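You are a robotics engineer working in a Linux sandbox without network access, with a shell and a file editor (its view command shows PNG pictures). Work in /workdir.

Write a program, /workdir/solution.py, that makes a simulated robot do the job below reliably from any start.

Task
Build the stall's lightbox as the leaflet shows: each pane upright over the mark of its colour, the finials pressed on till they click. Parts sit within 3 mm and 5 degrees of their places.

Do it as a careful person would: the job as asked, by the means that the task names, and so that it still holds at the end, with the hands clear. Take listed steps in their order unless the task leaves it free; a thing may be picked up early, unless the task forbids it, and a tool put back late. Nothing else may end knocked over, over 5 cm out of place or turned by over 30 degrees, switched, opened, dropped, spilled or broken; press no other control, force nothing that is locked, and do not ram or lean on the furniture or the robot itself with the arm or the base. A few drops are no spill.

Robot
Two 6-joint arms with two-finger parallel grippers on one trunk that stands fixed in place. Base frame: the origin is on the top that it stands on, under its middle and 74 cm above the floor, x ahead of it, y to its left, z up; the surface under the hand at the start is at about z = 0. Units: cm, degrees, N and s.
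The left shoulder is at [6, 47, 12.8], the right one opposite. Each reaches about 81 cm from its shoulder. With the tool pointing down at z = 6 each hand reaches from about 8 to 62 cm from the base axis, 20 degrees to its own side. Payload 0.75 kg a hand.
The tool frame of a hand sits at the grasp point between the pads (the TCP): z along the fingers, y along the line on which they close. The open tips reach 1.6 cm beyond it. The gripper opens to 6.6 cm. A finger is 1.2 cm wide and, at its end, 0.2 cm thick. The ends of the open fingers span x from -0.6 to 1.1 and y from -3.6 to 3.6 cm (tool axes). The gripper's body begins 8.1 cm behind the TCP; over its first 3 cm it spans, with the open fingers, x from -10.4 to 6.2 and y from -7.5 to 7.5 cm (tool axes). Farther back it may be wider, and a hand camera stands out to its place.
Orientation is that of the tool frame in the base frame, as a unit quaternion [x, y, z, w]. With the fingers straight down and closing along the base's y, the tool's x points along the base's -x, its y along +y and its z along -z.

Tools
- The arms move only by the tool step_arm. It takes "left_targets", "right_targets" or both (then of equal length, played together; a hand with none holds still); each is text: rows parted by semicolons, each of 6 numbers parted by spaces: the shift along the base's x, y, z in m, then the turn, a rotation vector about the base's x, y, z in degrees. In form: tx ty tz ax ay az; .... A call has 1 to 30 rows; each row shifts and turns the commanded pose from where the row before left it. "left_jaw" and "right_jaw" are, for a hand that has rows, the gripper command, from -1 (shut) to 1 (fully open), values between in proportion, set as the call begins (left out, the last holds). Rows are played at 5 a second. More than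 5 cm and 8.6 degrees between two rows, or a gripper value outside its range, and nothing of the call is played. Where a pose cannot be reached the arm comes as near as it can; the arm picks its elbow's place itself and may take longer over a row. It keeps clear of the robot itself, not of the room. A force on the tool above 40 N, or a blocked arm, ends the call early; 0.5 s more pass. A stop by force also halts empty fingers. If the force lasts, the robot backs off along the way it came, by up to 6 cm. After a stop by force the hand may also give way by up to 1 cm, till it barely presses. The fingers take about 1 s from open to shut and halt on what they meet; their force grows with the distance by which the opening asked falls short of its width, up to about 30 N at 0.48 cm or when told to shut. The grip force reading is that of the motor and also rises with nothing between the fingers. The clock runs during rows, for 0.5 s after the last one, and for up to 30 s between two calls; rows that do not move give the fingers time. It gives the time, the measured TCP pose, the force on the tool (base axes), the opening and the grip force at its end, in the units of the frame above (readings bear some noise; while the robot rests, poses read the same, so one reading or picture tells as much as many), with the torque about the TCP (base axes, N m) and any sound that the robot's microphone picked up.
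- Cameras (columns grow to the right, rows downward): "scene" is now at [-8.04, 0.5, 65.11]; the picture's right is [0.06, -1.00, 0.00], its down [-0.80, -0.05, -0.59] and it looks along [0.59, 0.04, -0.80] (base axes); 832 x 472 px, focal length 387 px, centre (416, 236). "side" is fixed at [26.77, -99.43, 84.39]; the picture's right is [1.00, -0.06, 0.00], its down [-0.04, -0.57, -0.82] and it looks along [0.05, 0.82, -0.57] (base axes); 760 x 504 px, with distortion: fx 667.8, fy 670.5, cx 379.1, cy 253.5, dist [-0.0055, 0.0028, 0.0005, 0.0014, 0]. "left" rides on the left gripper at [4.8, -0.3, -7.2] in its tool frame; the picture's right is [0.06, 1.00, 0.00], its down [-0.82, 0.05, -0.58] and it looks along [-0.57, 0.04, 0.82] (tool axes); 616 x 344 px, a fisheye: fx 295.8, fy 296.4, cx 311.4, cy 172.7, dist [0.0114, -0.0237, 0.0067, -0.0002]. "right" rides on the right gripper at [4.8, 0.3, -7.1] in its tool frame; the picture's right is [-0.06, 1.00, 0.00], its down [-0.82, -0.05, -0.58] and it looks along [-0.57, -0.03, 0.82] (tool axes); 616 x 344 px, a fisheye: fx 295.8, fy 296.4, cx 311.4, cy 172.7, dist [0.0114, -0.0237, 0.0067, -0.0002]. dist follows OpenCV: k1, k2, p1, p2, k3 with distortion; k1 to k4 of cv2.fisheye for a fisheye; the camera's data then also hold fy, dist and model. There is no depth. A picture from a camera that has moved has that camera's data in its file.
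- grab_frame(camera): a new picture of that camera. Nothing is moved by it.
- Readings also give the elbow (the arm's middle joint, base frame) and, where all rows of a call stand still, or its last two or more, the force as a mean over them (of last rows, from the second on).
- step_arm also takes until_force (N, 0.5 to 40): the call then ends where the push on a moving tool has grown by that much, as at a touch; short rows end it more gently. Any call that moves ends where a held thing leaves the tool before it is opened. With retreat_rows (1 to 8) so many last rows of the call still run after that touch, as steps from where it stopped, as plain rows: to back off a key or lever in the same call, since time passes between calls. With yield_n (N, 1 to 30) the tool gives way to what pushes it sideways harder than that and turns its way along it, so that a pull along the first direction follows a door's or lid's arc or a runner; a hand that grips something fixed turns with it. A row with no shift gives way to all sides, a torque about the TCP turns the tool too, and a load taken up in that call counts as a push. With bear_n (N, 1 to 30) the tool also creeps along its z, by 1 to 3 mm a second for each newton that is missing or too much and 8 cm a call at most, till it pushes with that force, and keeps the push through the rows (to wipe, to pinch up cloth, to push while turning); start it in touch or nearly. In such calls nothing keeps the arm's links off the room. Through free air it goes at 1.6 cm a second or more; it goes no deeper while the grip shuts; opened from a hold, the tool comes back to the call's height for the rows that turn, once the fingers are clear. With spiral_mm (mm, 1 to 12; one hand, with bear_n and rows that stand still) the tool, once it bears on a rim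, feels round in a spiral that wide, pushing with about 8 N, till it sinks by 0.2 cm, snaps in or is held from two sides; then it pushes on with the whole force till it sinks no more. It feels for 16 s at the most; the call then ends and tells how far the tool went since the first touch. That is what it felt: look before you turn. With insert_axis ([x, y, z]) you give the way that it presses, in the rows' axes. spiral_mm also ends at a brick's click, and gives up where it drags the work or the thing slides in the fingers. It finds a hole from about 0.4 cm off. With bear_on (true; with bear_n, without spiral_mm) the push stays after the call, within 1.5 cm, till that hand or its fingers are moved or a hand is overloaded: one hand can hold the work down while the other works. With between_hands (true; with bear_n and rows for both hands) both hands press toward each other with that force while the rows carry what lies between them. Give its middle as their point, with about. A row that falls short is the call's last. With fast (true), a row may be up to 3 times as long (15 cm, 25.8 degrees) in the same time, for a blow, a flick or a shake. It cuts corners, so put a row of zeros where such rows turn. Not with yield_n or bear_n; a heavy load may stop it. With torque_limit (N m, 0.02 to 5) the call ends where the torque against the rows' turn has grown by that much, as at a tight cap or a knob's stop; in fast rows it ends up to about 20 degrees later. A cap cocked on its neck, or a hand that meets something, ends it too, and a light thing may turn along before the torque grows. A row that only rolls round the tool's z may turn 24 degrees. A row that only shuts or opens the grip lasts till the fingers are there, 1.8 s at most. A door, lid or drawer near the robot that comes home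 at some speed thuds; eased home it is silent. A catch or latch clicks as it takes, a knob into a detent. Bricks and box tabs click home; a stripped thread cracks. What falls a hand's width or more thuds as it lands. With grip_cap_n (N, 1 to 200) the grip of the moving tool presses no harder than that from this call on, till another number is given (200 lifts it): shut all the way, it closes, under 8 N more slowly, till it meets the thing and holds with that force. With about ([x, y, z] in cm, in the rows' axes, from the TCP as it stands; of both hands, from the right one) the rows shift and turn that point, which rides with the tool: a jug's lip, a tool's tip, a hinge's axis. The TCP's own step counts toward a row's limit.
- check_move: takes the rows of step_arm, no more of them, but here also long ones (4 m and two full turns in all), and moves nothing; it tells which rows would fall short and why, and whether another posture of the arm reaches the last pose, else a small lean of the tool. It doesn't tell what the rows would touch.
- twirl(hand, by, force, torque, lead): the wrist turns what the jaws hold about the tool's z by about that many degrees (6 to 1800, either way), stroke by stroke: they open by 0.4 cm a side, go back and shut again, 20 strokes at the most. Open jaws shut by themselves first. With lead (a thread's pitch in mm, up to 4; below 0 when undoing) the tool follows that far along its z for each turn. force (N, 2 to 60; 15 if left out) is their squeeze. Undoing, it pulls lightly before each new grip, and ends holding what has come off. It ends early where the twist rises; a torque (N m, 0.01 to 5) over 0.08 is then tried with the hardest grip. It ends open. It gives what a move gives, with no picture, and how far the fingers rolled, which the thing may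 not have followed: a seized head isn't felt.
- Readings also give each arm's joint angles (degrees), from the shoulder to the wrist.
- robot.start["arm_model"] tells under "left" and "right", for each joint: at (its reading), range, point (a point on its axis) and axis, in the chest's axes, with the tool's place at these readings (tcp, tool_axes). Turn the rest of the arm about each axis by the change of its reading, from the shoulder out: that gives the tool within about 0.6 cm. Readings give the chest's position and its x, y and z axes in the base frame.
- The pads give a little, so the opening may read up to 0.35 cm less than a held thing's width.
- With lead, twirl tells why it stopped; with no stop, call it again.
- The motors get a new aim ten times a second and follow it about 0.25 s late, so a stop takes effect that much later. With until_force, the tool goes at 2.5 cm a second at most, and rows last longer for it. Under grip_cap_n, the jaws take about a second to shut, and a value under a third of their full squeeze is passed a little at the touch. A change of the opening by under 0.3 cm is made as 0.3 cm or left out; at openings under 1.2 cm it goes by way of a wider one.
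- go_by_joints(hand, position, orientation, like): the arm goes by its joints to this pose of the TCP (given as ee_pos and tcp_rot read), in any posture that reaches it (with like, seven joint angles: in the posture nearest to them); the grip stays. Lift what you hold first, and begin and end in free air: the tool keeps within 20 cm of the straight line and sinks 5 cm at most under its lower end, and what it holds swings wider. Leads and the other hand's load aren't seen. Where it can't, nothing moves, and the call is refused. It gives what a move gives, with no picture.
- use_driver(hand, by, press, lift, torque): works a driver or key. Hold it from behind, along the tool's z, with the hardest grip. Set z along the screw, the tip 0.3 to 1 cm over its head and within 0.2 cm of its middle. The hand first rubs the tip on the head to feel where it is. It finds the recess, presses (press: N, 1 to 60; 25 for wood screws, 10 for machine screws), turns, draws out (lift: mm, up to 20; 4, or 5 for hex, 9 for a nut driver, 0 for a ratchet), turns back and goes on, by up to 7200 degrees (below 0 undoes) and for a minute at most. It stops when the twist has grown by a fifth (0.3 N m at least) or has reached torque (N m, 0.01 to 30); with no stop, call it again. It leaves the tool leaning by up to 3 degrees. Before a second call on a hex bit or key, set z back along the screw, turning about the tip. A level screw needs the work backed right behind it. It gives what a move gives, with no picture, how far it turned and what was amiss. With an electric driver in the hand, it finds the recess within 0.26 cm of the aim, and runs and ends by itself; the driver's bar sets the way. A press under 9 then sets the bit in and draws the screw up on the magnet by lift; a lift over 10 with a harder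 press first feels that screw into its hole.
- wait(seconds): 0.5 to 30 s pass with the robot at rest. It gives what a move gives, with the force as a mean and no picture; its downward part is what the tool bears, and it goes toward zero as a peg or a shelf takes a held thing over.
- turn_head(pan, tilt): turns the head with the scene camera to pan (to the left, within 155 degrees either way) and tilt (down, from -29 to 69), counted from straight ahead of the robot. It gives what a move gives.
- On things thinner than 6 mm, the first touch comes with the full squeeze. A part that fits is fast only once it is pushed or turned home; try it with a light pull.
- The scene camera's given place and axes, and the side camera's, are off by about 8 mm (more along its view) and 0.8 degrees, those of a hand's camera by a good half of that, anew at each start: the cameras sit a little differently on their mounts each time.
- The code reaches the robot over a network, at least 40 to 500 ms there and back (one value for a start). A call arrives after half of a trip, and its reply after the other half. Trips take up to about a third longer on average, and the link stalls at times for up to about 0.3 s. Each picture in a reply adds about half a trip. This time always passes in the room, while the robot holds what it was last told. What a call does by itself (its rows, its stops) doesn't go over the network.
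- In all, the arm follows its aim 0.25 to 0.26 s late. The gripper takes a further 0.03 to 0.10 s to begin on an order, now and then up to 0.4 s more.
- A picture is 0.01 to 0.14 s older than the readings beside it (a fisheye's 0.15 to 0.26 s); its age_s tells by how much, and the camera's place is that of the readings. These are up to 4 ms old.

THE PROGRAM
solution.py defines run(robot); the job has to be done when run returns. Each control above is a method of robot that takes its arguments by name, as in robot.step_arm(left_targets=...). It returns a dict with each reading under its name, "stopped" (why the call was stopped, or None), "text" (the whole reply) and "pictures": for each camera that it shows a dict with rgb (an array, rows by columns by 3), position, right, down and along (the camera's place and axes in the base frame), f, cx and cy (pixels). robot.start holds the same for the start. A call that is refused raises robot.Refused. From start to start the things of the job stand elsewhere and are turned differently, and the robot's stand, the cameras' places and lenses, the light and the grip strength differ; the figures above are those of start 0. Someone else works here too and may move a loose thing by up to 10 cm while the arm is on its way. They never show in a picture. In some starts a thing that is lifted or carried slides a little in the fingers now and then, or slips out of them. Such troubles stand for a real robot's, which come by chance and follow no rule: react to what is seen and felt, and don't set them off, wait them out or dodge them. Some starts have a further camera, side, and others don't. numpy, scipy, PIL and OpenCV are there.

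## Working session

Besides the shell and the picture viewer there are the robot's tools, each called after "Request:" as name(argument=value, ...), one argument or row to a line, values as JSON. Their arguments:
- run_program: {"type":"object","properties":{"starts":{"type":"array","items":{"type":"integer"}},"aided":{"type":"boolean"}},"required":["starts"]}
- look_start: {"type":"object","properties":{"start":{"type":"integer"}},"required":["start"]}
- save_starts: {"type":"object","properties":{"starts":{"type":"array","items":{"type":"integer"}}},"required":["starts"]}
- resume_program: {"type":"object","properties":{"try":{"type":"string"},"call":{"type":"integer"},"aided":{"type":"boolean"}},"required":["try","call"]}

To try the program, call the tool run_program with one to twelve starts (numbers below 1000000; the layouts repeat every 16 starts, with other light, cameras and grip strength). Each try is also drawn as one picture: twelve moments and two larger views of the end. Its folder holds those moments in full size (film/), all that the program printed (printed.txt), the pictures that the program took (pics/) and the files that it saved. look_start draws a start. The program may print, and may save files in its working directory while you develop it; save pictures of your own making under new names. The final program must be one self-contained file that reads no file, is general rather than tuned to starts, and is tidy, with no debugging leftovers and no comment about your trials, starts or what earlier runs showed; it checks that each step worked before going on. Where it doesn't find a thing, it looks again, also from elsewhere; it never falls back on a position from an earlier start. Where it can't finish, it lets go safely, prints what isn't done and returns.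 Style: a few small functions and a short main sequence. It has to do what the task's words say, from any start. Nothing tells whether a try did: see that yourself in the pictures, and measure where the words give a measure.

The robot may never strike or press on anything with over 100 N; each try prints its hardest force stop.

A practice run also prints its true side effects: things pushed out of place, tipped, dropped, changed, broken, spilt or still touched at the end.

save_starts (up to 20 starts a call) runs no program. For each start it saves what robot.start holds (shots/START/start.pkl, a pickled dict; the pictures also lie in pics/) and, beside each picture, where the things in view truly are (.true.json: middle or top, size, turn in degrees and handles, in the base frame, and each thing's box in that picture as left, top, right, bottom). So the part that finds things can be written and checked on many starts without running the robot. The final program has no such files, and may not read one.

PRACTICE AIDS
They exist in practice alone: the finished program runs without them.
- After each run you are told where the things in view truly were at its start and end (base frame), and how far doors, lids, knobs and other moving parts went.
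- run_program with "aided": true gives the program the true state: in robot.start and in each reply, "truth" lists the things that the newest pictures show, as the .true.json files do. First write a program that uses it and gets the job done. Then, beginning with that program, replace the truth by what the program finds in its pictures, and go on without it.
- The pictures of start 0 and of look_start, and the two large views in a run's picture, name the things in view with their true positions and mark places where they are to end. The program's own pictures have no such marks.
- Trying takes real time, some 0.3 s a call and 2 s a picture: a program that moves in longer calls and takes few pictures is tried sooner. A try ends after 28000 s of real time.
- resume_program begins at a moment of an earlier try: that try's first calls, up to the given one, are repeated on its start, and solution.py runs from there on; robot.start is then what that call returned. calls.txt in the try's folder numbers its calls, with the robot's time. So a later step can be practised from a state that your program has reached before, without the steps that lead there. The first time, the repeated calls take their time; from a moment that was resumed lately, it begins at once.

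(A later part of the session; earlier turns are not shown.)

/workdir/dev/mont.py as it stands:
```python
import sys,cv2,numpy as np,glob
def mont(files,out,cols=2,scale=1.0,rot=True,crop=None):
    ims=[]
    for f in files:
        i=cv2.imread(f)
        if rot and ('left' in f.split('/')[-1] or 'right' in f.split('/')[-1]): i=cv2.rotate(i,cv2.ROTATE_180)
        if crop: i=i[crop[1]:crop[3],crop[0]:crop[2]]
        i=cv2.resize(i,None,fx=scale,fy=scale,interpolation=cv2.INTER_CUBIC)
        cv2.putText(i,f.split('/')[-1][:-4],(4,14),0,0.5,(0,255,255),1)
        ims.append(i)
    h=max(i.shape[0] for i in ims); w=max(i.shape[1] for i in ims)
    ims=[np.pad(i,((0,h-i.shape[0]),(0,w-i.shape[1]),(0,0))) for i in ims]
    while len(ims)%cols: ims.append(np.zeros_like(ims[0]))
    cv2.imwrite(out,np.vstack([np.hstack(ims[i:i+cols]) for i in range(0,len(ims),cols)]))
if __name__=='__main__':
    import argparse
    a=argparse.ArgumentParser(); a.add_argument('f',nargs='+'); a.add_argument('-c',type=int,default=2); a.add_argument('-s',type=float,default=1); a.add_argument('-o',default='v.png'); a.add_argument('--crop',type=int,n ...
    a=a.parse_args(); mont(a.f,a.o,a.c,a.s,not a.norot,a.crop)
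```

Request:
run_program(
  starts=[32,34,40,41],
  aided=true,
)

```text
start 32: the program ran to its end; ended at 422 s after 182 calls; force stops 0; side effects: none; picture: runs/029_start32/film.png
truly, at the start (base frame, cm): green lightbox pane middle [46.5, -30.5, 7.1], turned -90.0 degrees; orange lightbox pane middle [35.0, -30.5, 7.1], turned -90.0 degrees; yellow lightbox pane middle [35.0, -17.0, 7.1], turned -90.0 degrees; pink lightbox pane middle [46.5, -17.0, 7.1], turned -90.0 degrees; grooved post middle [45.3, 35.0, 9.0], turned 180.0 degrees; grooved post middle [45.3, 29.0, 9.0], turned 90.0 degrees; grooved post middle [45.3, 23.0, 9.0], turned 180.0 degrees; grooved post middle [45.3, 17.0, 9.0], turned 90.0 degrees; battery candle middle [24.9, -13.4, 4.2], turned -102.0 degrees; lightbox roof middle [32.4, 33.0, 3.5], turned 78.0 degrees; brass finial middle [30.4, -9.0, 1.6], turned 132.0 degrees; brass finial middle [22.4, 9.6, 1.6], turned 58.0 degrees; brass finial middle [28.8, -21.8, 1.6], turned 16.0 degrees; brass finial middle [30.0, -27.1, 1.6], turned -136.0 degrees; lightbox plinth middle [36.8, 2.0, 2.8], turned -90.0 degrees; lightbox board middle [36.8, 2.0, 1.5], turned -90.0 degrees
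truly, at the end (base frame, cm): green lightbox pane middle [46.5, -30.5, 7.1], turned -90.0 degrees; orange lightbox pane middle [35.0, -30.5, 7.1], turned -90.0 degrees; yellow lightbox pane middle [35.0, -17.0, 7.1], turned -90.0 degrees; pink lightbox pane middle [46.5, -17.0, 7.1], turned -90.0 degrees; grooved post middle [45.3, 35.0, 9.0], turned -180.0 degrees; grooved post middle [45.3, 29.0, 9.0], turned 90.0 degrees; grooved post middle [42.3, -3.5, 10.3], turned 90.0 degrees; grooved post middle [42.3, 7.5, 10.3], turned -179.0 degrees; battery candle middle [36.7, 1.9, 7.2], turned -42.0 degrees; lightbox roof middle [32.4, 33.0, 3.5], turned 78.0 degrees; brass finial middle [30.4, -9.0, 1.6], turned 132.0 degrees; brass finial middle [23.7, 4.6, 1.6], turned 44.0 degrees; brass finial middle [28.8, -21.8, 1.6], turned 16.0 degrees; brass finial middle [30.0, -27.1, 1.6], turned -136.0 degrees; orange t-shirt middle [33.7, -50.8, 3.2], its own corners (two of the hem, then the upper outer ends) [[33.3, -42.9, 0.1], [34.1, -50.1, 0.1], [23.9, -55.7, 0.1], [41.4, -45.3, 0.1]], the middle of its top edge [31.4, -59.2, 0.5], 20% lying open
 7.2] yaw -42 tilt 1 | est-true [ 0.04  0.04 -0.03] yaw 59.2 tilt 0.2 fit 0.71/130 moved [-0.03  0.06 -0.07  2.93 -0.49 -0.99]
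 [5] #100 put_in candle true [-0.1 -0.1  7.2] yaw -42 tilt 0 | est-true [ 0.01  0.02 -0.06] yaw 58.4 tilt 0.3 fit 0.86/162 moved [-0.13 -0.02 -0.    1.04  0.62 -1.56]
DONE candle [-0.08 -0.09 -0.11 -0.24 -0.22 -1.57] (array([-0.1, -0.1,  7.2]), -42.0, 0) t=243
JOB #100 post [ 8.7  20.78  0.82] left    cost 3.2 z 9.5 tilt -50 az -90 early 0 t=243 cpu 0
 [6] #103 seize post true [ 8.5 21.   9. ] yaw 180 tilt 0 | est-true [ 0.12 -0.08 -0.09] yaw 179.3 tilt 0.2 fit 0.92/103 moved [-0.07 -0.03  0.05 -0.07  0.2   0.88]
 [7] #118 measure_load post true [ 5.1 -5.  13.4] yaw 89 tilt 1 | est-true [ 0.01  0.04 -0.02] yaw 89.5 tilt 0.9 fit 0.75/249 moved [-0.08 -0.02  0.19 -0.74 -0.41 -0.07]
 [8] #127 measure_load post true [ 5.7 -5.3 12.5] yaw 90 tilt 0 | est-true [-0.05 -0.01 -0.04] yaw 90.7 tilt 0.3 fit 0.68/237 moved [-0.16 -0.13  0.03 -1.14  0.31  0.73]
 [9] #134 measure_load post true [ 5.5 -5.5 11.1] yaw 89 tilt 0 | est-true [-0.01  0.08 -0.  ] yaw 90.3 tilt 0.4 fit 0.69/236 moved [-0.1  -0.08  0.18 -0.73  0.15  0.19]
 [10] #143 put_in post true [ 5.5 -5.5 10.3] yaw 90 tilt 0 | est-true [-0.03  0.05 -0.04] yaw 90.3 tilt 0.3 fit 0.73/256 moved [-0.1  -0.03  0.12  0.05  0.07 -0.46]
DONE post [-0.03 -0.01 -0.09 -0.05  0.34  0.29] (array([ 5.5, -5.5, 10.3]), 90.0, 0) t=338
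JOB #143 post [ 8.64 14.67  0.85] left    cost 2.5 z 9.4 tilt -10 az -0 early 0 t=338 cpu 0
 [11] #145 seize post true [ 8.5 15.   9. ] yaw 90 tilt 0 | est-true [ 0.   -0.15 -0.11] yaw 89.5 tilt 0.9 fit 0.71/79 moved [-0.09 -0.09 -0.   -0.32  0.53  7.02]
 [12] #157 measure_load post true [ 5.2  5.8 13.2] yaw -179 tilt 2 | est-true [-0.07 -0.11  0.1 ] yaw 179.2 tilt 1.9 fit 0.66/170 moved [-0.04  0.    0.12  1.08 -0.   -1.32]
 [13] #164 measure_load post true [ 5.4  5.6 12.4] yaw -179 tilt 0 | est-true [ 0.01 -0.13 -0.57] yaw 178.7 tilt 0.1 fit 0.70/182 moved [-0.11 -0.16  0.08 -0.15  1.   -1.29]
 [14] #171 measure_load post true [ 5.4  5.5 11.7] yaw -177 tilt 1 | est-true [-0.01 -0.05 -0.66] yaw 179.1 tilt 0.4 fit 0.64/156 moved [-0.27 -0.16  0.05 -0.32  2.45 -0.9 ]
 [15] #180 put_in post true [ 5.5  5.5 10.3] yaw -179 tilt 0 | est-true [ 0.   -0.08 -0.24] yaw -179.9 tilt 0.3 fit 0.93/223 moved [-0.21 -0.29 -0.15 -1.02  1.08  0.22]
DONE post [ 0.02 -0.05 -0.29 -0.13  0.23  0.09] (array([ 5.5,  5.5, 10.3]), -179.0, 0) t=412
The lightbox is built.
END t=422 real 621 cpu 38

start 34: the program ran to its end; ended at 433 s after 215 calls; force stops 0; side effects: none; picture: runs/029_start34/film.png
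truly, at the start (base frame, cm): green lightbox pane middle [46.5, -35.5, 7.1], turned -90.0 degrees; orange lightbox pane middle [35.0, -35.5, 7.1], turned -90.0 degrees; yellow lightbox pane middle [35.0, -22.0, 7.1], turned -90.0 degrees; pink lightbox pane middle [46.5, -22.0, 7.1], turned -90.0 degrees; grooved post middle [45.3, 30.0, 9.0], turned -180.0 degrees; grooved post middle [45.3, 24.0, 9.0], turned 90.0 degrees; grooved post middle [45.3, 18.0, 9.0], turned -180.0 degrees; grooved post middle [45.3, 12.0, 9.0], turned 90.0 degrees; battery candle middle [21.0, -4.4, 4.2], turned -91.0 degrees; lightbox roof middle [31.7, 32.8, 3.5], turned 59.0 degrees; brass finial middle [24.9, 6.5, 1.6], turned 163.0 degrees; brass finial middle [41.8, -27.1, 1.6], turned 80.0 degrees; brass finial middle [29.0, -29.4, 1.6], turned -105.0 degrees; brass finial middle [24.6, -30.5, 1.6], turned 38.0 degrees; lightbox plinth middle [36.8, -3.0, 2.8], turned -90.0 degrees; lightbox board middle [36.8, -3.0, 1.5], turned -90.0 degrees
truly, at the end (base frame, cm): green lightbox pane middle [46.5, -35.5, 7.1], turned -90.0 degrees; orange lightbox pane middle [35.0, -35.5, 7.1], turned -90.0 degrees; yellow lightbox pane middle [35.0, -22.0, 7.1], turned -90.0 degrees; pink lightbox pane middle [46.5, -22.0, 7.1], turned -90.0 degrees; grooved post middle [45.3, 30.0, 9.0], turned -180.0 degrees; grooved post middle [45.3, 24.0, 9.0], turned 90.0 degrees; grooved post middle [42.3, -8.5, 10.3], turned 89.0 degrees; grooved post middle [42.3, 2.5, 10.3], turned -179.0 degrees; battery candle middle [36.8, -2.9, 7.2], turned -32.0 degrees; lightbox roof middle [31.7, 32.8, 3.5], turned 59.0 degrees; brass finial middle [24.9, 6.5, 1.6], turned 163.0 degrees; brass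 finial middle [41.8, -27.1, 1.6], turned 80.0 degrees; brass finial middle [29.0, -29.4, 1.6], turned -105.0 degrees; brass finial middle [24.6, -30.5, 1.6], turned 38.0 degrees; orange t-shirt middle [33.7, -55.8, 3.2], its own corners (two of the hem, then the upper outer ends) [[33.3, -47.9, 0.1], [34.1, -55.1, 0.1], [23.9, -60.7, 0.1], [41.4, -50.3, 0.1]], the middle of its top edge [31.4, -64.2, 0.5], 20% lying open
13 seize post true [ 8.5 21.   9. ] yaw -180 tilt 0 | est-true [0.42 0.01 0.05] yaw 179.9 tilt 1.3 fit 0.95/122 moved [0.09 0.16 0.18 0.67 0.38 5.3 ]
 [8] #126 measure_load post true [ 5.1 -4.9 12.5] yaw 90 tilt 2 | est-true [-0.01  0.11  0.  ] yaw 88.9 tilt 2.0 fit 0.79/204 moved [-0.21 -0.12  0.21  0.32  0.24 -0.5 ]
 [9] #135 measure_load post true [ 5.3 -5.4 12.1] yaw 91 tilt 0 | est-true [ 0.03 -0.03  0.09] yaw 90.5 tilt 0.1 fit 0.66/183 moved [-0.24  0.1   0.5  -0.11 -0.14  0.74]
 [10] #144 measure_load post true [ 5.5 -5.5 11.1] yaw 90 tilt 0 | est-true [-0.07  0.07  0.  ] yaw 90.7 tilt 0.3 fit 0.71/180 moved [-0.22 -0.1   0.09 -0.24  0.14  0.53]
 [11] #153 put_in post true [ 5.5 -5.5 10.3] yaw 89 tilt 0 | est-true [-0.06  0.06 -0.04] yaw 89.5 tilt 0.1 fit 0.77/262 moved [-0.34  0.01  0.15 -0.24  0.58 -0.61]
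DONE post [-0.03  0.   -0.09 -0.02  0.14 -0.47] (array([ 5.5, -5.5, 10.3]), 89.0, 0) t=326
JOB #153 post [ 8.64 14.87  0.82] left    cost 2.8 z 9.4 tilt -20 az -0 early 0 t=326 cpu 0
 [12] #156 seize post true [ 8.5 15.   9. ] yaw 90 tilt 0 | est-true [-0.52 -0.02 -0.34] yaw 89.2 tilt 1.2 fit 0.86/105 moved [-0.3  -0.17 -0.17  0.45  1.33  0.27]
 [13] #167 measure_load post true [ 5.3  5.7 13.6] yaw 180 tilt 1 | est-true [ 0.04 -0.05  0.12] yaw -179.5 tilt 1.4 fit 0.84/197 moved [-0.05 -0.1   0.15  0.86  0.21  0.92]
 [14] #175 measure_load post true [ 5.3  5.6 12.3] yaw 179 tilt 0 | est-true [ 0.11 -0.06  0.09] yaw 179.7 tilt 0.8 fit 0.75/182 moved [-0.15 -0.08  0.14 -0.21 -2.53 -0.16]
 [15] #185 measure_load post true [ 5.8  5.3 12.7] yaw 180 tilt 2 | est-true [-0.01 -0.03  0.03] yaw -178.7 tilt 2.2 fit 0.81/187 moved [-0.27 -0.2   0.11 -0.72 -0.29  0.82]
 [16] #195 measure_load post true [ 5.6  5.4 12.4] yaw 179 tilt 0 | est-true [ 0.03 -0.01 -0.41] yaw -179.5 tilt 0.4 fit 0.81/185 moved [-0.45 -0.06 -0.12  0.26 -0.23  0.11]
 [17] #204 measure_load post true [ 5.5  5.5 11.6] yaw 179 tilt 0 | est-true [-0.02 -0.02 -1.19] yaw 179.6 tilt 0.1 fit 0.76/159 moved [-0.21 -0.16 -0.58 -0.1  -1.22 -0.73]
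 [18] #213 put_in post true [ 5.5  5.5 10.3] yaw -179 tilt 0 | est-true [ 0.01 -0.04 -0.07] yaw -179.2 tilt 0.4 fit 0.94/237 moved [-0.07  0.01  0.08  0.26 -0.3   0.87]
DONE post [ 0.01 -0.   -0.12 -0.06  0.37  0.79] (array([ 5.5,  5.5, 10.3]), -179.0, 0) t=423
The lightbox is built.
   #214 t=428  ['left hand out of reach, approached as far as the arm can: row 18 (row 18: the arm is stretched; short by 1.3 cm and 2.0 degrees)']
END t=433 real 661 cpu 49

start 40: the program ran to its end; ended at 459 s after 181 calls; force stops 0; side effects: none; picture: runs/029_start40/film.png
truly, at the start (base frame, cm): green lightbox pane middle [46.5, -30.5, 7.1], turned -90.0 degrees; orange lightbox pane middle [35.0, -30.5, 7.1], turned -90.0 degrees; yellow lightbox pane middle [35.0, -17.0, 7.1], turned -90.0 degrees; pink lightbox pane middle [46.5, -17.0, 7.1], turned -90.0 degrees; grooved post middle [45.3, 35.0, 9.0], turned -180.0 degrees; grooved post middle [45.3, 29.0, 9.0], turned 90.0 degrees; grooved post middle [45.3, 23.0, 9.0], turned -180.0 degrees; grooved post middle [45.3, 17.0, 9.0], turned 90.0 degrees; battery candle middle [15.7, 11.6, 1.9], turned -88.0 degrees; lightbox roof middle [32.3, 32.8, 3.5], turned -99.0 degrees; brass finial middle [26.5, -20.1, 1.6], turned 96.0 degrees; brass finial middle [19.0, 2.5, 0.8], turned 9.0 degrees; brass finial middle [17.0, -21.5, 0.8], turned -5.0 degrees; brass finial middle [26.9, -35.2, 1.6], turned 46.0 degrees; lightbox plinth middle [36.8, 2.0, 2.8], turned -90.0 degrees; lightbox board middle [36.8, 2.0, 1.5], turned -90.0 degrees
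truly, at the end (base frame, cm): green lightbox pane middle [46.5, -30.5, 7.1], turned -90.0 degrees; orange lightbox pane middle [35.0, -30.5, 7.1], turned -90.0 degrees; yellow lightbox pane middle [35.0, -17.0, 7.1], turned -90.0 degrees; pink lightbox pane middle [46.5, -17.0, 7.1], turned -90.0 degrees; grooved post middle [45.3, 35.0, 9.0], turned -180.0 degrees; grooved post middle [45.3, 29.0, 9.0], turned 90.0 degrees; grooved post middle [42.3, -3.5, 10.3], turned 92.0 degrees; grooved post middle [42.3, 7.5, 10.3], turned -178.0 degrees; battery candle middle [36.7, 1.9, 7.2], turned 130.0 degrees; lightbox roof middle [32.3, 32.8, 3.5], turned -99.0 degrees; brass finial middle [26.5, -20.1, 1.6], turned 96.0 degrees; brass finial middle [19.0, 2.5, 0.8], turned 9.0 degrees; brass finial middle [17.0, -21.5, 0.8], turned -5.0 degrees; brass finial middle [26.9, -35.2, 1.6], turned 46.0 degrees; orange t-shirt middle [33.7, -50.8, 3.2], its own corners (two of the hem, then the upper outer ends) [[33.3, -42.9, 0.1], [34.1, -50.1, 0.1], [23.9, -55.7, 0.1], [41.4, -45.3, 0.1]], the middle of its top edge [31.4, -59.2, 0.5], 20% lying open
 7.2] yaw 129 tilt 1 | est-true [-0.02 -0.   -0.04] yaw -21.9 tilt 0.5 fit 0.61/150 moved [-0.33  0.12  0.02  0.83  1.97 -1.7 ]
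 [5] #98 put_in candle true [-0.1 -0.1  7.2] yaw 130 tilt 0 | est-true [ 0.03  0.   -0.05] yaw -21.1 tilt 0.5 fit 0.61/152 moved [-0.14 -0.03  0.05 -0.49  0.52 -1.03]
DONE candle [-0.1  -0.09 -0.1   0.14  0.44 -1.12] (array([-0.1, -0.1,  7.2]), 130.0, 0) t=256
JOB #98 post [ 8.52 20.84  0.85] left    cost 3.2 z 9.5 tilt -50 az -90 early 0 t=256 cpu 0
 [6] #101 seize post true [ 8.5 21.   9. ] yaw -180 tilt 0 | est-true [ 0.07  0.03 -0.15] yaw 179.6 tilt 0.4 fit 0.94/105 moved [-0.07  0.02 -0.04  0.07  0.08  1.55]
 [7] #115 measure_load post true [ 5.  -4.9 13.1] yaw 89 tilt 2 | est-true [-0.05  0.07  0.05] yaw 89.0 tilt 2.2 fit 0.77/228 moved [-0.23  0.02  0.23 -0.57  0.29 -0.04]
 [8] #124 measure_load post true [ 5.5 -5.5 12.4] yaw 90 tilt 0 | est-true [-0.07 -0.04 -0.03] yaw 87.5 tilt 0.4 fit 0.69/197 moved [-0.18  0.04  0.21 -0.37  0.18 -2.31]
 [9] #132 measure_load post true [ 5.5 -5.4 11.3] yaw 92 tilt 0 | est-true [-0.11 -0.02  0.01] yaw 89.8 tilt 0.3 fit 0.75/223 moved [-0.16  0.18  0.19  0.16 -0.    0.03]
 [10] #142 put_in post true [ 5.5 -5.5 10.3] yaw 92 tilt 0 | est-true [-0.04  0.06  0.  ] yaw 90.2 tilt 0.1 fit 0.80/270 moved [-0.18  0.09  0.07 -0.18  0.42  1.36]
DONE post [-0.   -0.01 -0.05 -0.11  0.07  0.19] (array([ 5.5, -5.5, 10.3]), 92.0, 0) t=368
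JOB #142 post [ 8.5  15.04  0.84] left    cost 2.5 z 9.4 tilt -10 az -0 early 0 t=368 cpu 0
 [11] #144 seize post true [ 8.5 15.   9. ] yaw 90 tilt 0 | est-true [ 0.02 -0.13 -0.13] yaw 90.0 tilt 0.7 fit 0.74/84 moved [ 0.06 -0.14 -0.01 -0.51 -0.21 -2.11]
 [12] #156 measure_load post true [ 5.1  5.8 12.4] yaw 180 tilt 1 | est-true [ 0.01 -0.05  0.1 ] yaw 179.6 tilt 1.0 fit 0.84/238 moved [-0.29 -0.06  0.12 -0.23  0.35 -0.04]
 [13] #163 measure_load post true [ 5.4  5.6 12.1] yaw -180 tilt 0 | est-true [-0.02 -0.02  0.05] yaw 179.1 tilt 0.3 fit 0.82/237 moved [-0.28 -0.02  0.27 -0.17 -0.19 -0.88]
 [14] #170 measure_load post true [ 5.5  5.5 11.1] yaw -179 tilt 0 | est-true [-0.1  -0.08  0.16] yaw 179.2 tilt 0.2 fit 0.82/219 moved [-0.29 -0.    0.07  0.14  0.76 -0.9 ]
 [15] #179 put_in post true [ 5.5  5.5 10.3] yaw -178 tilt 0 | est-true [-0.03 -0.07 -0.  ] yaw -179.5 tilt 0.2 fit 0.87/217 moved [-0.24 -0.04 -0.06 -0.17  1.32  2.3 ]
DONE post [-0.   -0.03 -0.05 -0.08  0.21  0.51] (array([ 5.5,  5.5, 10.3]), -178.0, 0) t=447
The lightbox is built.
END t=459 real 642 cpu 36

start 41: the program ran to its end; ended at 668 s after 367 calls; force stops 0; side effects: sl post2 is still touched; picture: runs/029_start41/film.png
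truly, at the start (base frame, cm): green lightbox pane middle [46.5, -35.5, 7.1], turned -90.0 degrees; orange lightbox pane middle [35.0, -35.5, 7.1], turned -90.0 degrees; yellow lightbox pane middle [35.0, -22.0, 7.1], turned -90.0 degrees; pink lightbox pane middle [46.5, -22.0, 7.1], turned -90.0 degrees; grooved post middle [45.3, 30.0, 9.0], turned -180.0 degrees; grooved post middle [45.3, 24.0, 9.0], turned 90.0 degrees; grooved post middle [45.3, 18.0, 9.0], turned -180.0 degrees; grooved post middle [45.3, 12.0, 9.0], turned 90.0 degrees; battery candle middle [18.9, -5.2, 3.7], turned -60.0 degrees; lightbox roof middle [32.7, 34.4, 3.5], turned -116.0 degrees; brass finial middle [28.5, -14.7, 1.6], turned -139.0 degrees; brass finial middle [19.2, -23.4, 0.8], turned -123.0 degrees; brass finial middle [29.8, -33.1, 1.6], turned -13.0 degrees; brass finial middle [22.9, -28.9, 1.6], turned 164.0 degrees; lightbox plinth middle [36.8, -3.0, 2.8], turned -90.0 degrees; lightbox board middle [36.8, -3.0, 1.5], turned -90.0 degrees
truly, at the end (base frame, cm): green lightbox pane middle [46.5, -35.5, 7.1], turned -90.0 degrees; orange lightbox pane middle [35.0, -35.5, 7.1], turned -90.0 degrees; yellow lightbox pane middle [35.0, -22.0, 7.1], turned -90.0 degrees; pink lightbox pane middle [46.5, -22.0, 7.1], turned -90.0 degrees; grooved post middle [45.3, 30.0, 9.0], turned -180.0 degrees; grooved post middle [45.3, 24.0, 9.0], turned 90.0 degrees; grooved post middle [27.8, 47.9, 29.7], turned -174.0 degrees; grooved post middle [45.3, 12.0, 9.0], turned 90.0 degrees; battery candle middle [36.8, -2.9, 7.2], turned -132.0 degrees; lightbox roof middle [32.7, 34.4, 3.5], turned -116.0 degrees; brass finial middle [28.5, -14.7, 1.6], turned -139.0 degrees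; brass finial middle [19.2, -23.4, 0.8], turned -123.0 degrees; brass finial middle [29.8, -33.1, 1.6], turned -13.0 degrees; brass finial middle [22.9, -28.9, 1.6], turned 164.0 degrees; orange t-shirt middle [33.7, -55.8, 3.2], its own corners (two of the hem, then the upper outer ends) [[33.3, -47.9, 0.1], [34.1, -55.1, 0.1], [23.9, -60.7, 0.1], [41.4, -50.3, 0.1]], the middle of its top edge [31.4, -64.2, 0.5], 20% lying open
oad post true [ 5.6 -5.9 12.3] yaw 77 tilt 1 | est-true [-0.09  0.05 -0.02] yaw 81.1 tilt 0.5 fit 0.71/234 moved [-0.2  -0.39 -0.04 -1.44  0.18 -9.26]
 [29] #309 measure_load post true [ 5.5 -5.5 11.7] yaw 85 tilt 0 | est-true [-0.04  0.11  0.  ] yaw 92.6 tilt 0.3 fit 0.70/219 moved [-0.11 -0.14  0.01 -0.1  -0.01  2.95]
 [30] #317 measure_load post true [ 5.5 -5.7 12.4] yaw 83 tilt 1 | est-true [0.02 0.19 0.01] yaw 93.2 tilt 0.5 fit 0.64/208 moved [-0.13 -0.1  -0.01 -0.01  0.16  2.94]
 [31] #326 measure_load post true [ 5.7 -5.8 12.6] yaw 81 tilt 2 | est-true [-0.03  0.1  -0.07] yaw 89.0 tilt 2.1 fit 0.60/195 moved [-0.19 -0.18 -0.02 -0.04  0.13 -1.64]
 [32] #336 measure_load post true [ 5.5 -5.4 11.7] yaw 82 tilt 1 | est-true [-0.01  0.33  0.03] yaw 92.6 tilt 1.4 fit 0.58/167 moved [-0.02 -0.07  0.02  0.18 -0.38  2.38]
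 [33] #345 measure_load post true [ 5.5 -6.  12.5] yaw 79 tilt 1 | est-true [-0.04  0.24  0.06] yaw 92.6 tilt 0.1 fit 0.55/184 moved [-0.33 -0.16  0.06 -0.34  0.88  2.48]
 [34] #354 measure_load post true [ 5.7 -5.7 12.3] yaw 77 tilt 1 | est-true [0.01 0.31 0.01] yaw 94.2 tilt 0.4 fit 0.51/157 moved [-0.05 -0.1  -0.   -0.76 -0.18  3.7 ]
Setback: the post has shifted in the fingers.
   in put_in/put_in/insert/enter #354 [('left', 1.69, 'post'), ('right', 6.55, 'None')]
Setback: no hand can bring a post to its place.
   in choose/choose #356 [('left', 1.69, 'post'), ('right', 6.55, 'None')]
Setback: no hand can bring a post to its place.
   in choose/choose #357 [('left', 1.69, 'post'), ('right', 6.55, 'None')]
Setback: no hand can bring a post to its place.
   in choose/choose #358 [('left', 1.69, 'post'), ('right', 6.55, 'None')]
Setback: no hand can bring a post to its place.
   in choose/choose #359 [('left', 1.69, 'post'), ('right', 6.55, 'None')]
Setback: no hand can bring a post to its place.
   in choose/choose #360 [('left', 1.69, 'post'), ('right', 6.55, 'None')]
Setback: no hand can bring a post to its place.
   in choose/choose #361 [('left', 1.69, 'post'), ('right', 6.55, 'None')]
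Setback: no hand can bring a post to its place.
   in choose/choose #362 [('left', 1.69, 'post'), ('right', 6.55, 'None')]
Setback: no hand can bring a post to its place.
   in choose/choose #363 [('left', 1.69, 'post'), ('right', 6.55, 'None')]
Gave up: a post could not be put in
   #365 t=657  ['left hand out of reach, approached as far as the arm can: row 13 (row 13: the arm is stretched; short by 2.3 cm and 3.0 degrees)']
END t=668 real 1092 cpu 52
```

```bash
cd /workdir; cut -c1-200 runs/029_start41/printed.txt | head -70
```

```text
('yellow', 'pink', 'green', 'orange') t=44
   found roof None 1.19 roof true [-4.1 37.4  3.5] yaw -116 tilt 0 | est-true [ 0.08 -0.15  0.14] yaw 63.8 tilt 0.2
   found pane pink 0.86 pink pane true [  9.7 -19.    7.1] yaw -90 tilt 2 | est-true [ 0.38  0.19 -0.05] yaw 0.4 tilt 1.9
   found pane yellow 0.90 yellow pane true [ -1.8 -19.    7.1] yaw -90 tilt 2 | est-true [ 0.16  0.22 -0.08] yaw 0.1 tilt 1.2
   found pane orange 0.91 orange pane true [ -1.8 -32.5   7.1] yaw -90 tilt 2 | est-true [ 0.21  0.22 -0.06] yaw -0.2 tilt 1.2
   found pane green 0.99 green pane true [  9.7 -32.5   7.1] yaw -90 tilt 2 | est-true [ 0.21  0.15 -0.02] yaw -0.5 tilt 2.7
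   found post None 0.94 post true [ 8.5 33.   9. ] yaw -180 tilt 0 | est-true [ 0.32 -0.07 -0.17] yaw -179.1 tilt 1.9
   found post None 0.86 post true [ 8.5 27.   9. ] yaw 90 tilt 0 | est-true [ 0.36 -0.17 -0.18] yaw 179.8 tilt 1.5
   found post None 0.71 post true [ 8.5 15.   9. ] yaw 90 tilt 0 | est-true [ 0.37 -0.26 -0.16] yaw -1.3 tilt 0.4
   found post None 0.80 post true [ 8.5 15.   9. ] yaw 90 tilt 0 | est-true [ 0.06 -0.17 -0.16] yaw 178.4 tilt 1.1
   found post None 0.69 post true [ 8.5 21.   9. ] yaw -180 tilt 0 | est-true [ 0.21 -0.22 -0.16] yaw -0.5 tilt 0.4
   found post None 0.74 post true [ 8.5 21.   9. ] yaw -180 tilt 0 | est-true [ 0.23 -0.26 -0.14] yaw -1.0 tilt 1.1
   found finial None 0.95 finial true [-17.6 -20.4   0.8] yaw -123 tilt 89 | est-true [ 0.23  0.1  -0.02] yaw -138.1 tilt 90.0
   found finial None 1.04 finial true [ -8.3 -11.7   1.6] yaw -139 tilt 89 | est-true [0.09 0.13 0.02] yaw 115.6 tilt 88.6
   found finial None 1.01 finial true [-13.9 -25.9   1.6] yaw 164 tilt 89 | est-true [0.21 0.15 0.02] yaw -121.8 tilt 91.4
   found finial None 1.03 finial true [ -7.  -30.1   1.6] yaw -13 tilt 89 | est-true [0.16 0.23 0.08] yaw -22.2 tilt 89.9
   found candle None 1.02 candle true [-17.9  -2.2   3.7] yaw -60 tilt 17 | est-true [ 0.19 -0.19 -0.48] yaw -8.9 tilt 16.3
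   grooves 2 post true [ 8.5 33.   9. ] yaw -180 tilt 0 | est-true [-0.03 -0.05 -0.17] yaw -178.2 tilt 0.5
   grooves 0 post true [ 8.5 27.   9. ] yaw 90 tilt 0 | est-true [ 0.25 -0.07 -0.17] yaw 90.5 tilt 1.6
   grooves 1 post true [ 8.5 15.   9. ] yaw 90 tilt 0 | est-true [-0.07 -0.16 -0.14] yaw 86.1 tilt 0.6
   grooves 1 post true [ 8.5 21.   9. ] yaw -180 tilt 0 | est-true [ 0.1  -0.25 -0.13] yaw 175.3 tilt 0.5
JOB #54 candle [-16.77  -2.4    0.01] right    cost 1.3 z 3.3 tilt -0 az -100 early 0 t=129 cpu 2
 [1] #56 seize candle true [-17.9  -2.2   3.7] yaw -60 tilt 17 | est-true [ 0.16 -0.03 -0.31] yaw -9.2 tilt 17.7 fit 0.83/71 moved [-0.04  0.05  0.19  0.13 -1.36  0.23]
 [2] #70 measure_load candle true [ 0.  -0.5  9.4] yaw -130 tilt 2 | est-true [0.03 0.07 0.09] yaw -79.8 tilt 3.0 fit 0.68/138 moved [ 0.08  0.09  0.16  1.8  -0.32  0.23]
 [3] #80 measure_load candle true [-0.1 -0.1  8.3] yaw -130 tilt 1 | est-true [0.03 0.08 0.18] yaw -78.8 tilt 1.2 fit 0.64/133 moved [ 0.02 -0.06  0.16  1.28 -0.35  1.33]
 [4] #89 measure_load candle true [0.  0.  7.2] yaw -132 tilt 2 | est-true [0.01 0.06 0.12] yaw -79.0 tilt 0.1 fit 0.53/107 moved [ 0.   -0.1  -0.02  2.18 -0.66  1.14]
 [5] #97 put_in candle true [0.  0.1 7.2] yaw -132 tilt 0 | est-true [ 0.04  0.   -0.1 ] yaw -80.9 tilt 0.6 fit 0.86/159 moved [-0.01 -0.03  0.19  0.52 -0.06 -0.9 ]
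DONE candle [ 0.08  0.1  -0.15 -0.04 -0.63 -0.91] (array([0. , 0.1, 7.2]), -132.0, 0) t=214
JOB #97 post [ 8.66 20.72  0.82] left    cost 3.4 z 9.5 tilt -50 az -90 early 0 t=214 cpu 0
 [6] #99 seize post true [ 8.5 21.   9. ] yaw -180 tilt 0 | est-true [ 0.14  0.02 -0.04] yaw 177.8 tilt 0.4 fit 0.83/103 moved [-0.25  0.14  0.1   0.46  0.03  3.33]
 [7] #111 measure_load post true [ 5.2 -4.9 13. ] yaw 90 tilt 2 | est-true [-0.02  0.17 -0.01] yaw 92.4 tilt 1.9 fit 0.72/189 moved [-0.06 -0.1  -0.11  0.23  0.02  3.08]
 [8] #118 measure_load post true [ 5.4 -5.6 12.3] yaw 87 tilt 1 | est-true [ 0.03  0.05 -0.03] yaw 92.8 tilt 0.7 fit 0.70/217 moved [-0.11 -0.21 -0.02 -0.26  0.1   2.77]
 [9] #128 measure_load post true [ 5.6 -5.6 12.8] yaw 85 tilt 1 | est-true [ 0.05  0.2  -0.02] yaw 92.3 tilt 0.7 fit 0.66/199 moved [-0.09 -0.28 -0.07 -0.87  0.13  2.17]
 [10] #137 measure_load post true [ 5.5 -5.7 11.7] yaw 83 tilt 1 | est-true [-0.02  0.2   0.03] yaw 92.9 tilt 1.5 fit 0.60/184 moved [-0.15 -0.21 -0.01 -0.29  0.05  2.3 ]
 [11] #147 measure_load post true [ 5.5 -5.9 12.9] yaw 80 tilt 1 | est-true [0.01 0.31 0.12] yaw 90.8 tilt 1.7 fit 0.58/166 moved [-0.16 -0.13  0.07 -0.37  0.15  1.11]
 [12] #153 measure_load post true [ 5.4 -5.8 12.1] yaw 79 tilt 1 | est-true [-0.02  0.03 -0.04] yaw 82.5 tilt 0.5 fit 0.70/209 moved [-0.14 -0.07 -0.02  0.31 -0.18 -7.67]
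 [13] #165 measure_load post true [ 5.6 -5.4 12.4] yaw 87 tilt 1 | est-true [ 0.02  0.11 -0.01] yaw 94.0 tilt 1.1 fit 0.67/205 moved [-0.03 -0.18  0.07 -0.09 -0.3   3.83]
 [14] #172 measure_load post true [ 5.5 -5.8 12.7] yaw 82 tilt 0 | est-true [-0.06  0.21 -0.02] yaw 93.9 tilt 0.4 fit 0.65/208 moved [-0.24 -0.17  0.01 -0.33  0.63  3.87]
 [15] #182 measure_load post true [ 5.6 -5.8 12.4] yaw 78 tilt 1 | est-true [-0.08  0.27 -0.01] yaw 92.0 tilt 0.6 fit 0.54/166 moved [-0.24 -0.15 -0.   -0.4   0.36  2.15]
 [16] #192 measure_load post true [ 5.5 -5.7 12.3] yaw 77 tilt 2 | est-true [-0.18  0.14 -0.02] yaw 88.7 tilt 1.5 fit 0.60/199 moved [-0.28 -0.28 -0.09 -0.34  0.12 -1.94]
 [17] #200 measure_load post true [ 5.6 -5.9 12.7] yaw 78 tilt 1 | est-true [-0.13  0.22  0.05] yaw 91.0 tilt 1.3 fit 0.55/169 moved [-0.2  -0.19 -0.04 -0.51  0.45  1.02]
 [18] #208 measure_load post true [ 5.9 -5.7 12.9] yaw 77 tilt 2 | est-true [-0.15  0.17 -0.05] yaw 89.9 tilt 1.5 fit 0.40/129 moved [-0.08 -0.06 -0.05 -0.38 -0.66 -0.1 ]
 [19] #216 measure_load post true [ 5.5 -5.7 12.4] yaw 77 tilt 1 | est-true [-0.09  0.27  0.07] yaw 93.4 tilt 0.9 fit 0.52/164 moved [-0.29 -0.22  0.04 -0.87  0.76  3.21]
Setback: the post has shifted in the fingers.
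   in put_in/put_in/insert/enter #216 [('left', 1.69, 'post'), ('right', 6.55, 'None')]
JOB #217 post [ 5.31 -5.5   4.42] left   held cost 1.1 z 9.3 tilt -56 az -105 early 0 t=413 cpu 0
 [20] #225 measure_load post true [ 5.1 -5.5 12.8] yaw 73 tilt 1 | est-true [-0.1   0.19 -0.01] yaw 86.6 tilt 1.3 fit 0.65/192 moved [-0.07 -0.11  0.04 -0.31 -0.41 -2.23]
 [21] #233 measure_load post true [ 5.5 -5.6 12.7] yaw 77 tilt 1 | est-true [-0.07  0.06 -0.02] yaw 85.8 tilt 0.4 fit 0.62/205 moved [-0.15 -0.13 -0.02 -0.05  0.03 -4.54]
 [22] #243 measure_load post true [ 5.7 -5.6 12.5] yaw 81 tilt 1 | est-true [0.01 0.09 0.  ] yaw 84.9 tilt 0.6 fit 0.78/249 moved [-0.1  -0.21 -0.03 -0.36  0.14 -5.53]
 [23] #254 measure_load post true [ 5.5 -5.6 12.8] yaw 87 tilt 1 | est-true [-0.01  0.04  0.01] yaw 87.4 tilt 0.7 fit 0.66/226 moved [-0.04 -0.12 -0.   -0.36 -0.07 -2.8 ]
Setback: the post has shifted in the fingers.
   in put_in/put_in/insert/enter #254 [('left', 1.69, 'post'), ('right', 6.55, 'None')]
JOB #255 post [ 5.61 -5.64  4.81] left   held cost 0.9 z 9.4 tilt -58 az -91 early 0 t=484 cpu 0
 [24] #261 measure_load post true [ 5.3 -5.1 11.9] yaw 88 tilt 2 | est-true [-0.05  0.08  0.02] yaw 93.8 tilt 2.2 fit 0.69/206 moved [-0.04 -0.07 -0.04  0.49 -0.29  4.6 ]
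 [25] #270 measure_load post true [ 5.4 -5.5 12.3] yaw 84 tilt 0 | est-true [-0.06  0.13  0.02] yaw 93.5 tilt 0.1 fit 0.64/199 moved [-0.11 -0.14 -0.06 -0.12  0.03  3.58]
 [26] #280 measure_load post true [ 5.3 -5.7 12.6] yaw 80 tilt 1 | est-true [ 0.04  0.31 -0.01] yaw 92.2 tilt 0.9 fit 0.62/183 moved [-0.12 -0.18 -0.04  0.03  0.1   2.74]
 [27] #290 measure_load post true [ 5.4 -5.8 12.5] yaw 78 tilt 2 | est-true [ 0.   0.2 -0. ] yaw 92.3 tilt 1.9 fit 0.50/163 moved [-0.27 -0.2  -0.01 -0.42  0.5   2.27]
 [28] #300 measure_load post true [ 5.6 -5.9 12.3] yaw 77 tilt 1 | est-true [-0.09  0.05 -0.02] yaw 81.1 tilt 0.5 fit 0.71/234 moved [-0.2  -0.39 -0.04 -1.44  0.18 -9.26]
 [29] #309 measure_load post true [ 5.5 -5.5 11.7] yaw 85 tilt 0 | est-true [-0.04  0.11  0.  ] yaw 92.6 tilt 0.3 fit 0.70/219 moved [-0.11 -0.14  0.01 -0.1  -0.01  2.95]
 [30] #317 measure_load post true [ 5.5 -5.7 12.4] yaw 83 tilt 1 | est-true [0.02 0.19 0.01] yaw 93.2 tilt 0.5 fit 0.64/208 moved [-0.13 -0.1  -0.01 -0.01  0.16  2.94]
 [31] #326 measure_load post true [ 5.7 -5.8 12.6] yaw 81 tilt 2 | est-true [-0.03  0.1  -0.07] yaw 89.0 tilt 2.1 fit 0.60/195 moved [-0.19 -0.18 -0.02 -0.04  0.13 -1.64]
 [32] #336 measure_load post true [ 5.5 -5.4 11.7] yaw 82 tilt 1 | est-true [-0.01  0.33  0.03] yaw 92.6 tilt 1.4 fit 0.58/167 moved [-0.02 -0.07  0.02  0.18 -0.38  2.38]
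 [33] #345 measure_load post true [ 5.5 -6.  12.5] yaw 79 tilt 1 | est-true [-0.04  0.24  0.06] yaw 92.6 tilt 0.1 fit 0.55/184 moved [-0.33 -0.16  0.06 -0.34  0.88  2.48]
 [34] #354 measure_load post true [ 5.7 -5.7 12.3] yaw 77 tilt 1 | est-true [0.01 0.31 0.01] yaw 94.2 tilt 0.4 fit 0.51/157 moved [-0.05 -0.1  -0.   -0.76 -0.18  3.7 ]
Setback: the post has shifted in the fingers.
   in put_in/put_in/insert/enter #354 [('left', 1.69, 'post'), ('right', 6.55, 'None')]
Setback: no hand can bring a post to its place.
   in choose/choose #356 [('left', 1.69, 'post'), ('right', 6.55, 'None')]
Setback: no hand can bring a post to its place.
   in choose/choose #357 [('left', 1.69, 'post'), ('right', 6.55, 'None')]
```

```bash
cd /workdir; for s in 32 34 40; do cut -c1-190 runs/029_start$s/printed.txt | head -28 | grep -v "found \(roof\|pane\|finial\)"; done
```

```text
('yellow', 'pink', 'green', 'orange') t=46
   found post None 0.94 post true [ 8.5 33.   9. ] yaw 180 tilt 0 | est-true [ 0.25 -0.01 -0.17] yaw 5.9 tilt 2.7
   found post None 0.88 post true [ 8.5 27.   9. ] yaw 90 tilt 0 | est-true [ 0.12 -0.16 -0.11] yaw -179.3 tilt 0.4
   found post None 0.79 post true [ 8.5 15.   9. ] yaw 90 tilt 0 | est-true [ 0.06 -0.11 -0.15] yaw 92.4 tilt 0.1
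   found post None 0.75 post true [ 8.5 21.   9. ] yaw 180 tilt 0 | est-true [ 0.24 -0.1  -0.17] yaw 179.0 tilt 0.7
   found post None 0.78 post true [ 8.5 21.   9. ] yaw 180 tilt 0 | est-true [ 0.42 -0.24 -0.16] yaw -1.0 tilt 1.3
   found candle None 0.90 candle true [-11.9 -15.4   4.2] yaw -102 tilt 0 | est-true [ 0.28  0.12 -0.31] yaw 1.8 tilt 0.7
   grooves 2 post true [ 8.5 33.   9. ] yaw 180 tilt 0 | est-true [ 0.03 -0.09 -0.11] yaw -175.7 tilt 0.4
   grooves 0 post true [ 8.5 27.   9. ] yaw 90 tilt 0 | est-true [ 0.12 -0.07 -0.1 ] yaw 91.1 tilt 0.5
   grooves 2 post true [ 8.5 15.   9. ] yaw 90 tilt 0 | est-true [ 0.16 -0.28 -0.1 ] yaw 81.2 tilt 0.4
   grooves 2 post true [ 8.5 21.   9. ] yaw 180 tilt 0 | est-true [ 0.18 -0.21 -0.13] yaw 178.1 tilt 0.2
JOB #57 candle [-11.6  -15.24   0.54] right    cost 1.6 z 3.2 tilt +10 az 80 early 0 t=144 cpu 2
 [1] #60 seize candle true [-11.9 -15.4   4.2] yaw -102 tilt 0 | est-true [ 0.33 -0.07 -0.27] yaw 0.9 tilt 0.7 fit 0.90/63 moved [-0.03  0.01  0.04  0.03  0.24 -0.53]
 [2] #72 measure_load candle true [-0.3 -0.4  9.4] yaw -43 tilt 2 | est-true [0.02 0.06 0.07] yaw 59.4 tilt 3.3 fit 0.79/140 moved [ 0.09  0.05  0.15  1.04 -0.71 -0.72]
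 [3] #80 measure_load candle true [-0.1 -0.1  8.1] yaw -42 tilt 1 | est-true [0.03 0.05 0.11] yaw 60.3 tilt 0.2 fit 0.60/111 moved [ 0.01  0.12 -0.01  3.25 -0.4   0.21]
 [4] #91 measure_load candle true [-0.1 -0.2  7.2] yaw -42 tilt 1 | est-true [ 0.04  0.04 -0.03] yaw 59.2 tilt 0.2 fit 0.71/130 moved [-0.03  0.06 -0.07  2.93 -0.49 -0.99]
 [5] #100 put_in candle true [-0.1 -0.1  7.2] yaw -42 tilt 0 | est-true [ 0.01  0.02 -0.06] yaw 58.4 tilt 0.3 fit 0.86/162 moved [-0.13 -0.02 -0.    1.04  0.62 -1.56]
DONE candle [-0.08 -0.09 -0.11 -0.24 -0.22 -1.57] (array([-0.1, -0.1,  7.2]), -42.0, 0) t=243
JOB #100 post [ 8.7  20.78  0.82] left    cost 3.2 z 9.5 tilt -50 az -90 early 0 t=243 cpu 0
('yellow', 'pink', 'green', 'orange') t=48
   found post None 0.92 post true [ 8.5 33.   9. ] yaw -180 tilt 0 | est-true [ 0.15 -0.1  -0.14] yaw 2.8 tilt 0.3
   found post None 0.83 post true [ 8.5 27.   9. ] yaw 90 tilt 0 | est-true [ 0.08 -0.18 -0.16] yaw -179.2 tilt 0.1
   found post None 0.70 post true [ 8.5 21.   9. ] yaw -180 tilt 0 | est-true [ 0.04 -0.25 -0.16] yaw -179.8 tilt 0.5
   found post None 0.78 post true [ 8.5 21.   9. ] yaw -180 tilt 0 | est-true [ 0.04 -0.26 -0.15] yaw 179.4 tilt 0.5
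   found post None 0.72 post true [ 8.5 15.   9. ] yaw 90 tilt 0 | est-true [ 0.05 -0.24 -0.11] yaw 93.9 tilt 0.8
   found post None 0.79 post true [ 8.5 15.   9. ] yaw 90 tilt 0 | est-true [ 0.19 -0.29 -0.16] yaw 91.1 tilt 0.2
   found candle None 0.59 candle true [-15.8  -1.4   4.2] yaw -91 tilt 0 | est-true [ 31.13 -13.7   -2.37] yaw -175.3 tilt 93.0
   found candle None 0.93 candle true [-15.8  -1.4   4.2] yaw -91 tilt 0 | est-true [ 0.1  -0.   -0.25] yaw -1.5 tilt 0.2
   grooves 2 post true [ 8.5 33.   9. ] yaw -180 tilt 0 | est-true [-0.1   0.16 -0.12] yaw 180.0 tilt 0.6
   #58 t=142  ['right hand out of reach, approached as far as the arm can: row 24 (row 24: the arm is stretched; short by 1.0 cm and 1.0 degrees)']
   grooves 2 post true [ 8.5 27.   9. ] yaw 90 tilt 0 | est-true [ 0.28 -0.   -0.22] yaw 89.8 tilt 1.3
   grooves 1 post true [ 8.5 21.   9. ] yaw -180 tilt 0 | est-true [ 0.06 -0.14 -0.14] yaw 174.2 tilt 0.9
   grooves 1 post true [ 8.5 15.   9. ] yaw 90 tilt 0 | est-true [ 0.11 -0.14 -0.13] yaw 87.1 tilt 0.2
JOB #64 candle [-15.69  -1.39   0.6 ] right    cost 1.4 z 3.4 tilt -10 az 60 early 0 t=159 cpu 2
 [1] #66 seize candle true [-15.8  -1.4   4.2] yaw -91 tilt 0 | est-true [-0.03 -0.19 -0.36] yaw -1.4 tilt 0.8 fit 0.76/66 moved [ 0.07 -0.06 -0.1  -0.5  -0.59  0.74]
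 [2] #77 measure_load candle true [-0.8 -0.9  9.1] yaw -30 tilt 2 | est-true [ 0.05 -0.02  0.11] yaw 59.8 tilt 2.1 fit 0.46/94 moved [-0.14  0.1   0.4  -0.32  0.97 -0.05]
 [3] #86 measure_load candle true [0.  0.  8.3] yaw -30 tilt 0 | est-true [ 0.05 -0.01  0.05] yaw 59.6 tilt 0.4 fit 0.55/121 moved [-0.02  0.19  0.13 -0.88  0.2  -0.46]
 [4] #96 measure_load candle true [0.  0.  7.3] yaw -30 tilt 0 | est-true [-0.    0.11  0.36] yaw 60.2 tilt 5.5 fit 0.24/49 moved [ 0.07  0.36  0.05  1.29 -1.62  0.17]
('yellow', 'pink', 'green', 'orange') t=52
   found post None 0.95 post true [ 8.5 33.   9. ] yaw -180 tilt 0 | est-true [ 0.11 -0.07 -0.14] yaw 10.7 tilt 0.9
   found post None 0.93 post true [ 8.5 27.   9. ] yaw 90 tilt 0 | est-true [ 0.19 -0.18 -0.16] yaw -179.2 tilt 0.3
   found post None 0.80 post true [ 8.5 21.   9. ] yaw -180 tilt 0 | est-true [ 0.08 -0.16 -0.11] yaw -1.8 tilt 1.2
   found post None 0.79 post true [ 8.5 15.   9. ] yaw 90 tilt 0 | est-true [ 0.14 -0.07 -0.14] yaw -178.4 tilt 0.1
   found candle None 1.11 candle true [-21.1   9.6   1.9] yaw -88 tilt 90 | est-true [ 0.18 -0.07 -0.15] yaw -51.1 tilt 92.4
   grooves 3 post true [ 8.5 33.   9. ] yaw -180 tilt 0 | est-true [-0.1 -0.1 -0.1] yaw 177.4 tilt 0.5
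   grooves 1 post true [ 8.5 27.   9. ] yaw 90 tilt 0 | est-true [ 0.03 -0.06 -0.15] yaw 87.0 tilt 0.4
   grooves 2 post true [ 8.5 21.   9. ] yaw -180 tilt 0 | est-true [ 0.02 -0.2  -0.1 ] yaw 177.8 tilt 0.3
   grooves 2 post true [ 8.5 15.   9. ] yaw 90 tilt 0 | est-true [ 0.04  0.06 -0.11] yaw 92.6 tilt 0.4
JOB #60 candle [-17.58   9.56   1.89] left    cost 2.6 z 2.8 tilt +60 az -20 early 0 t=171 cpu 2
 [1] #63 seize candle true [-21.1   9.6   1.9] yaw -88 tilt 90 | est-true [ 0.39 -0.25 -0.18] yaw -76.8 tilt 90.6 fit 0.81/77 moved [-0.06  0.04 -0.15  0.08  1.87  0.45]
 [2] #76 measure_load candle true [-0.9  0.5  9.9] yaw 131 tilt 1 | est-true [ 0.07 -0.04  0.06] yaw -18.8 tilt 0.9 fit 0.68/188 moved [-0.22  0.09  0.17  0.12  0.58  0.09]
 [3] #83 measure_load candle true [-0.2  0.   8.3] yaw 129 tilt 0 | est-true [-0.    0.01  0.15] yaw -20.2 tilt 0.5 fit 0.68/178 moved [-0.19  0.11  0.06  0.01  0.51  0.32]
 [4] #90 measure_load candle true [0.  0.  7.2] yaw 129 tilt 1 | est-true [-0.02 -0.   -0.04] yaw -21.9 tilt 0.5 fit 0.61/150 moved [-0.33  0.12  0.02  0.83  1.97 -1.7 ]
 [5] #98 put_in candle true [-0.1 -0.1  7.2] yaw 130 tilt 0 | est-true [ 0.03  0.   -0.05] yaw -21.1 tilt 0.5 fit 0.61/152 moved [-0.14 -0.03  0.05 -0.49  0.52 -1.03]
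DONE candle [-0.1  -0.09 -0.1   0.14  0.44 -1.12] (array([-0.1, -0.1,  7.2]), 130.0, 0) t=256
JOB #98 post [ 8.52 20.84  0.85] left    cost 3.2 z 9.5 tilt -50 az -90 early 0 t=256 cpu 0
 [6] #101 seize post true [ 8.5 21.   9. ] yaw -180 tilt 0 | est-true [ 0.07  0.03 -0.15] yaw 179.6 tilt 0.4 fit 0.94/105 moved [-0.07  0.02 -0.04  0.07  0.08  1.55]
```

```bash
cd /workdir; python3 dev/mont.py runs/029_start32/s013_post.jpg runs/029_start34/s017_post.jpg runs/029_start41/s009_post.jpg runs/029_start34/s004_candle.jpg -c 1 --norot
```

```text
(no output)
```

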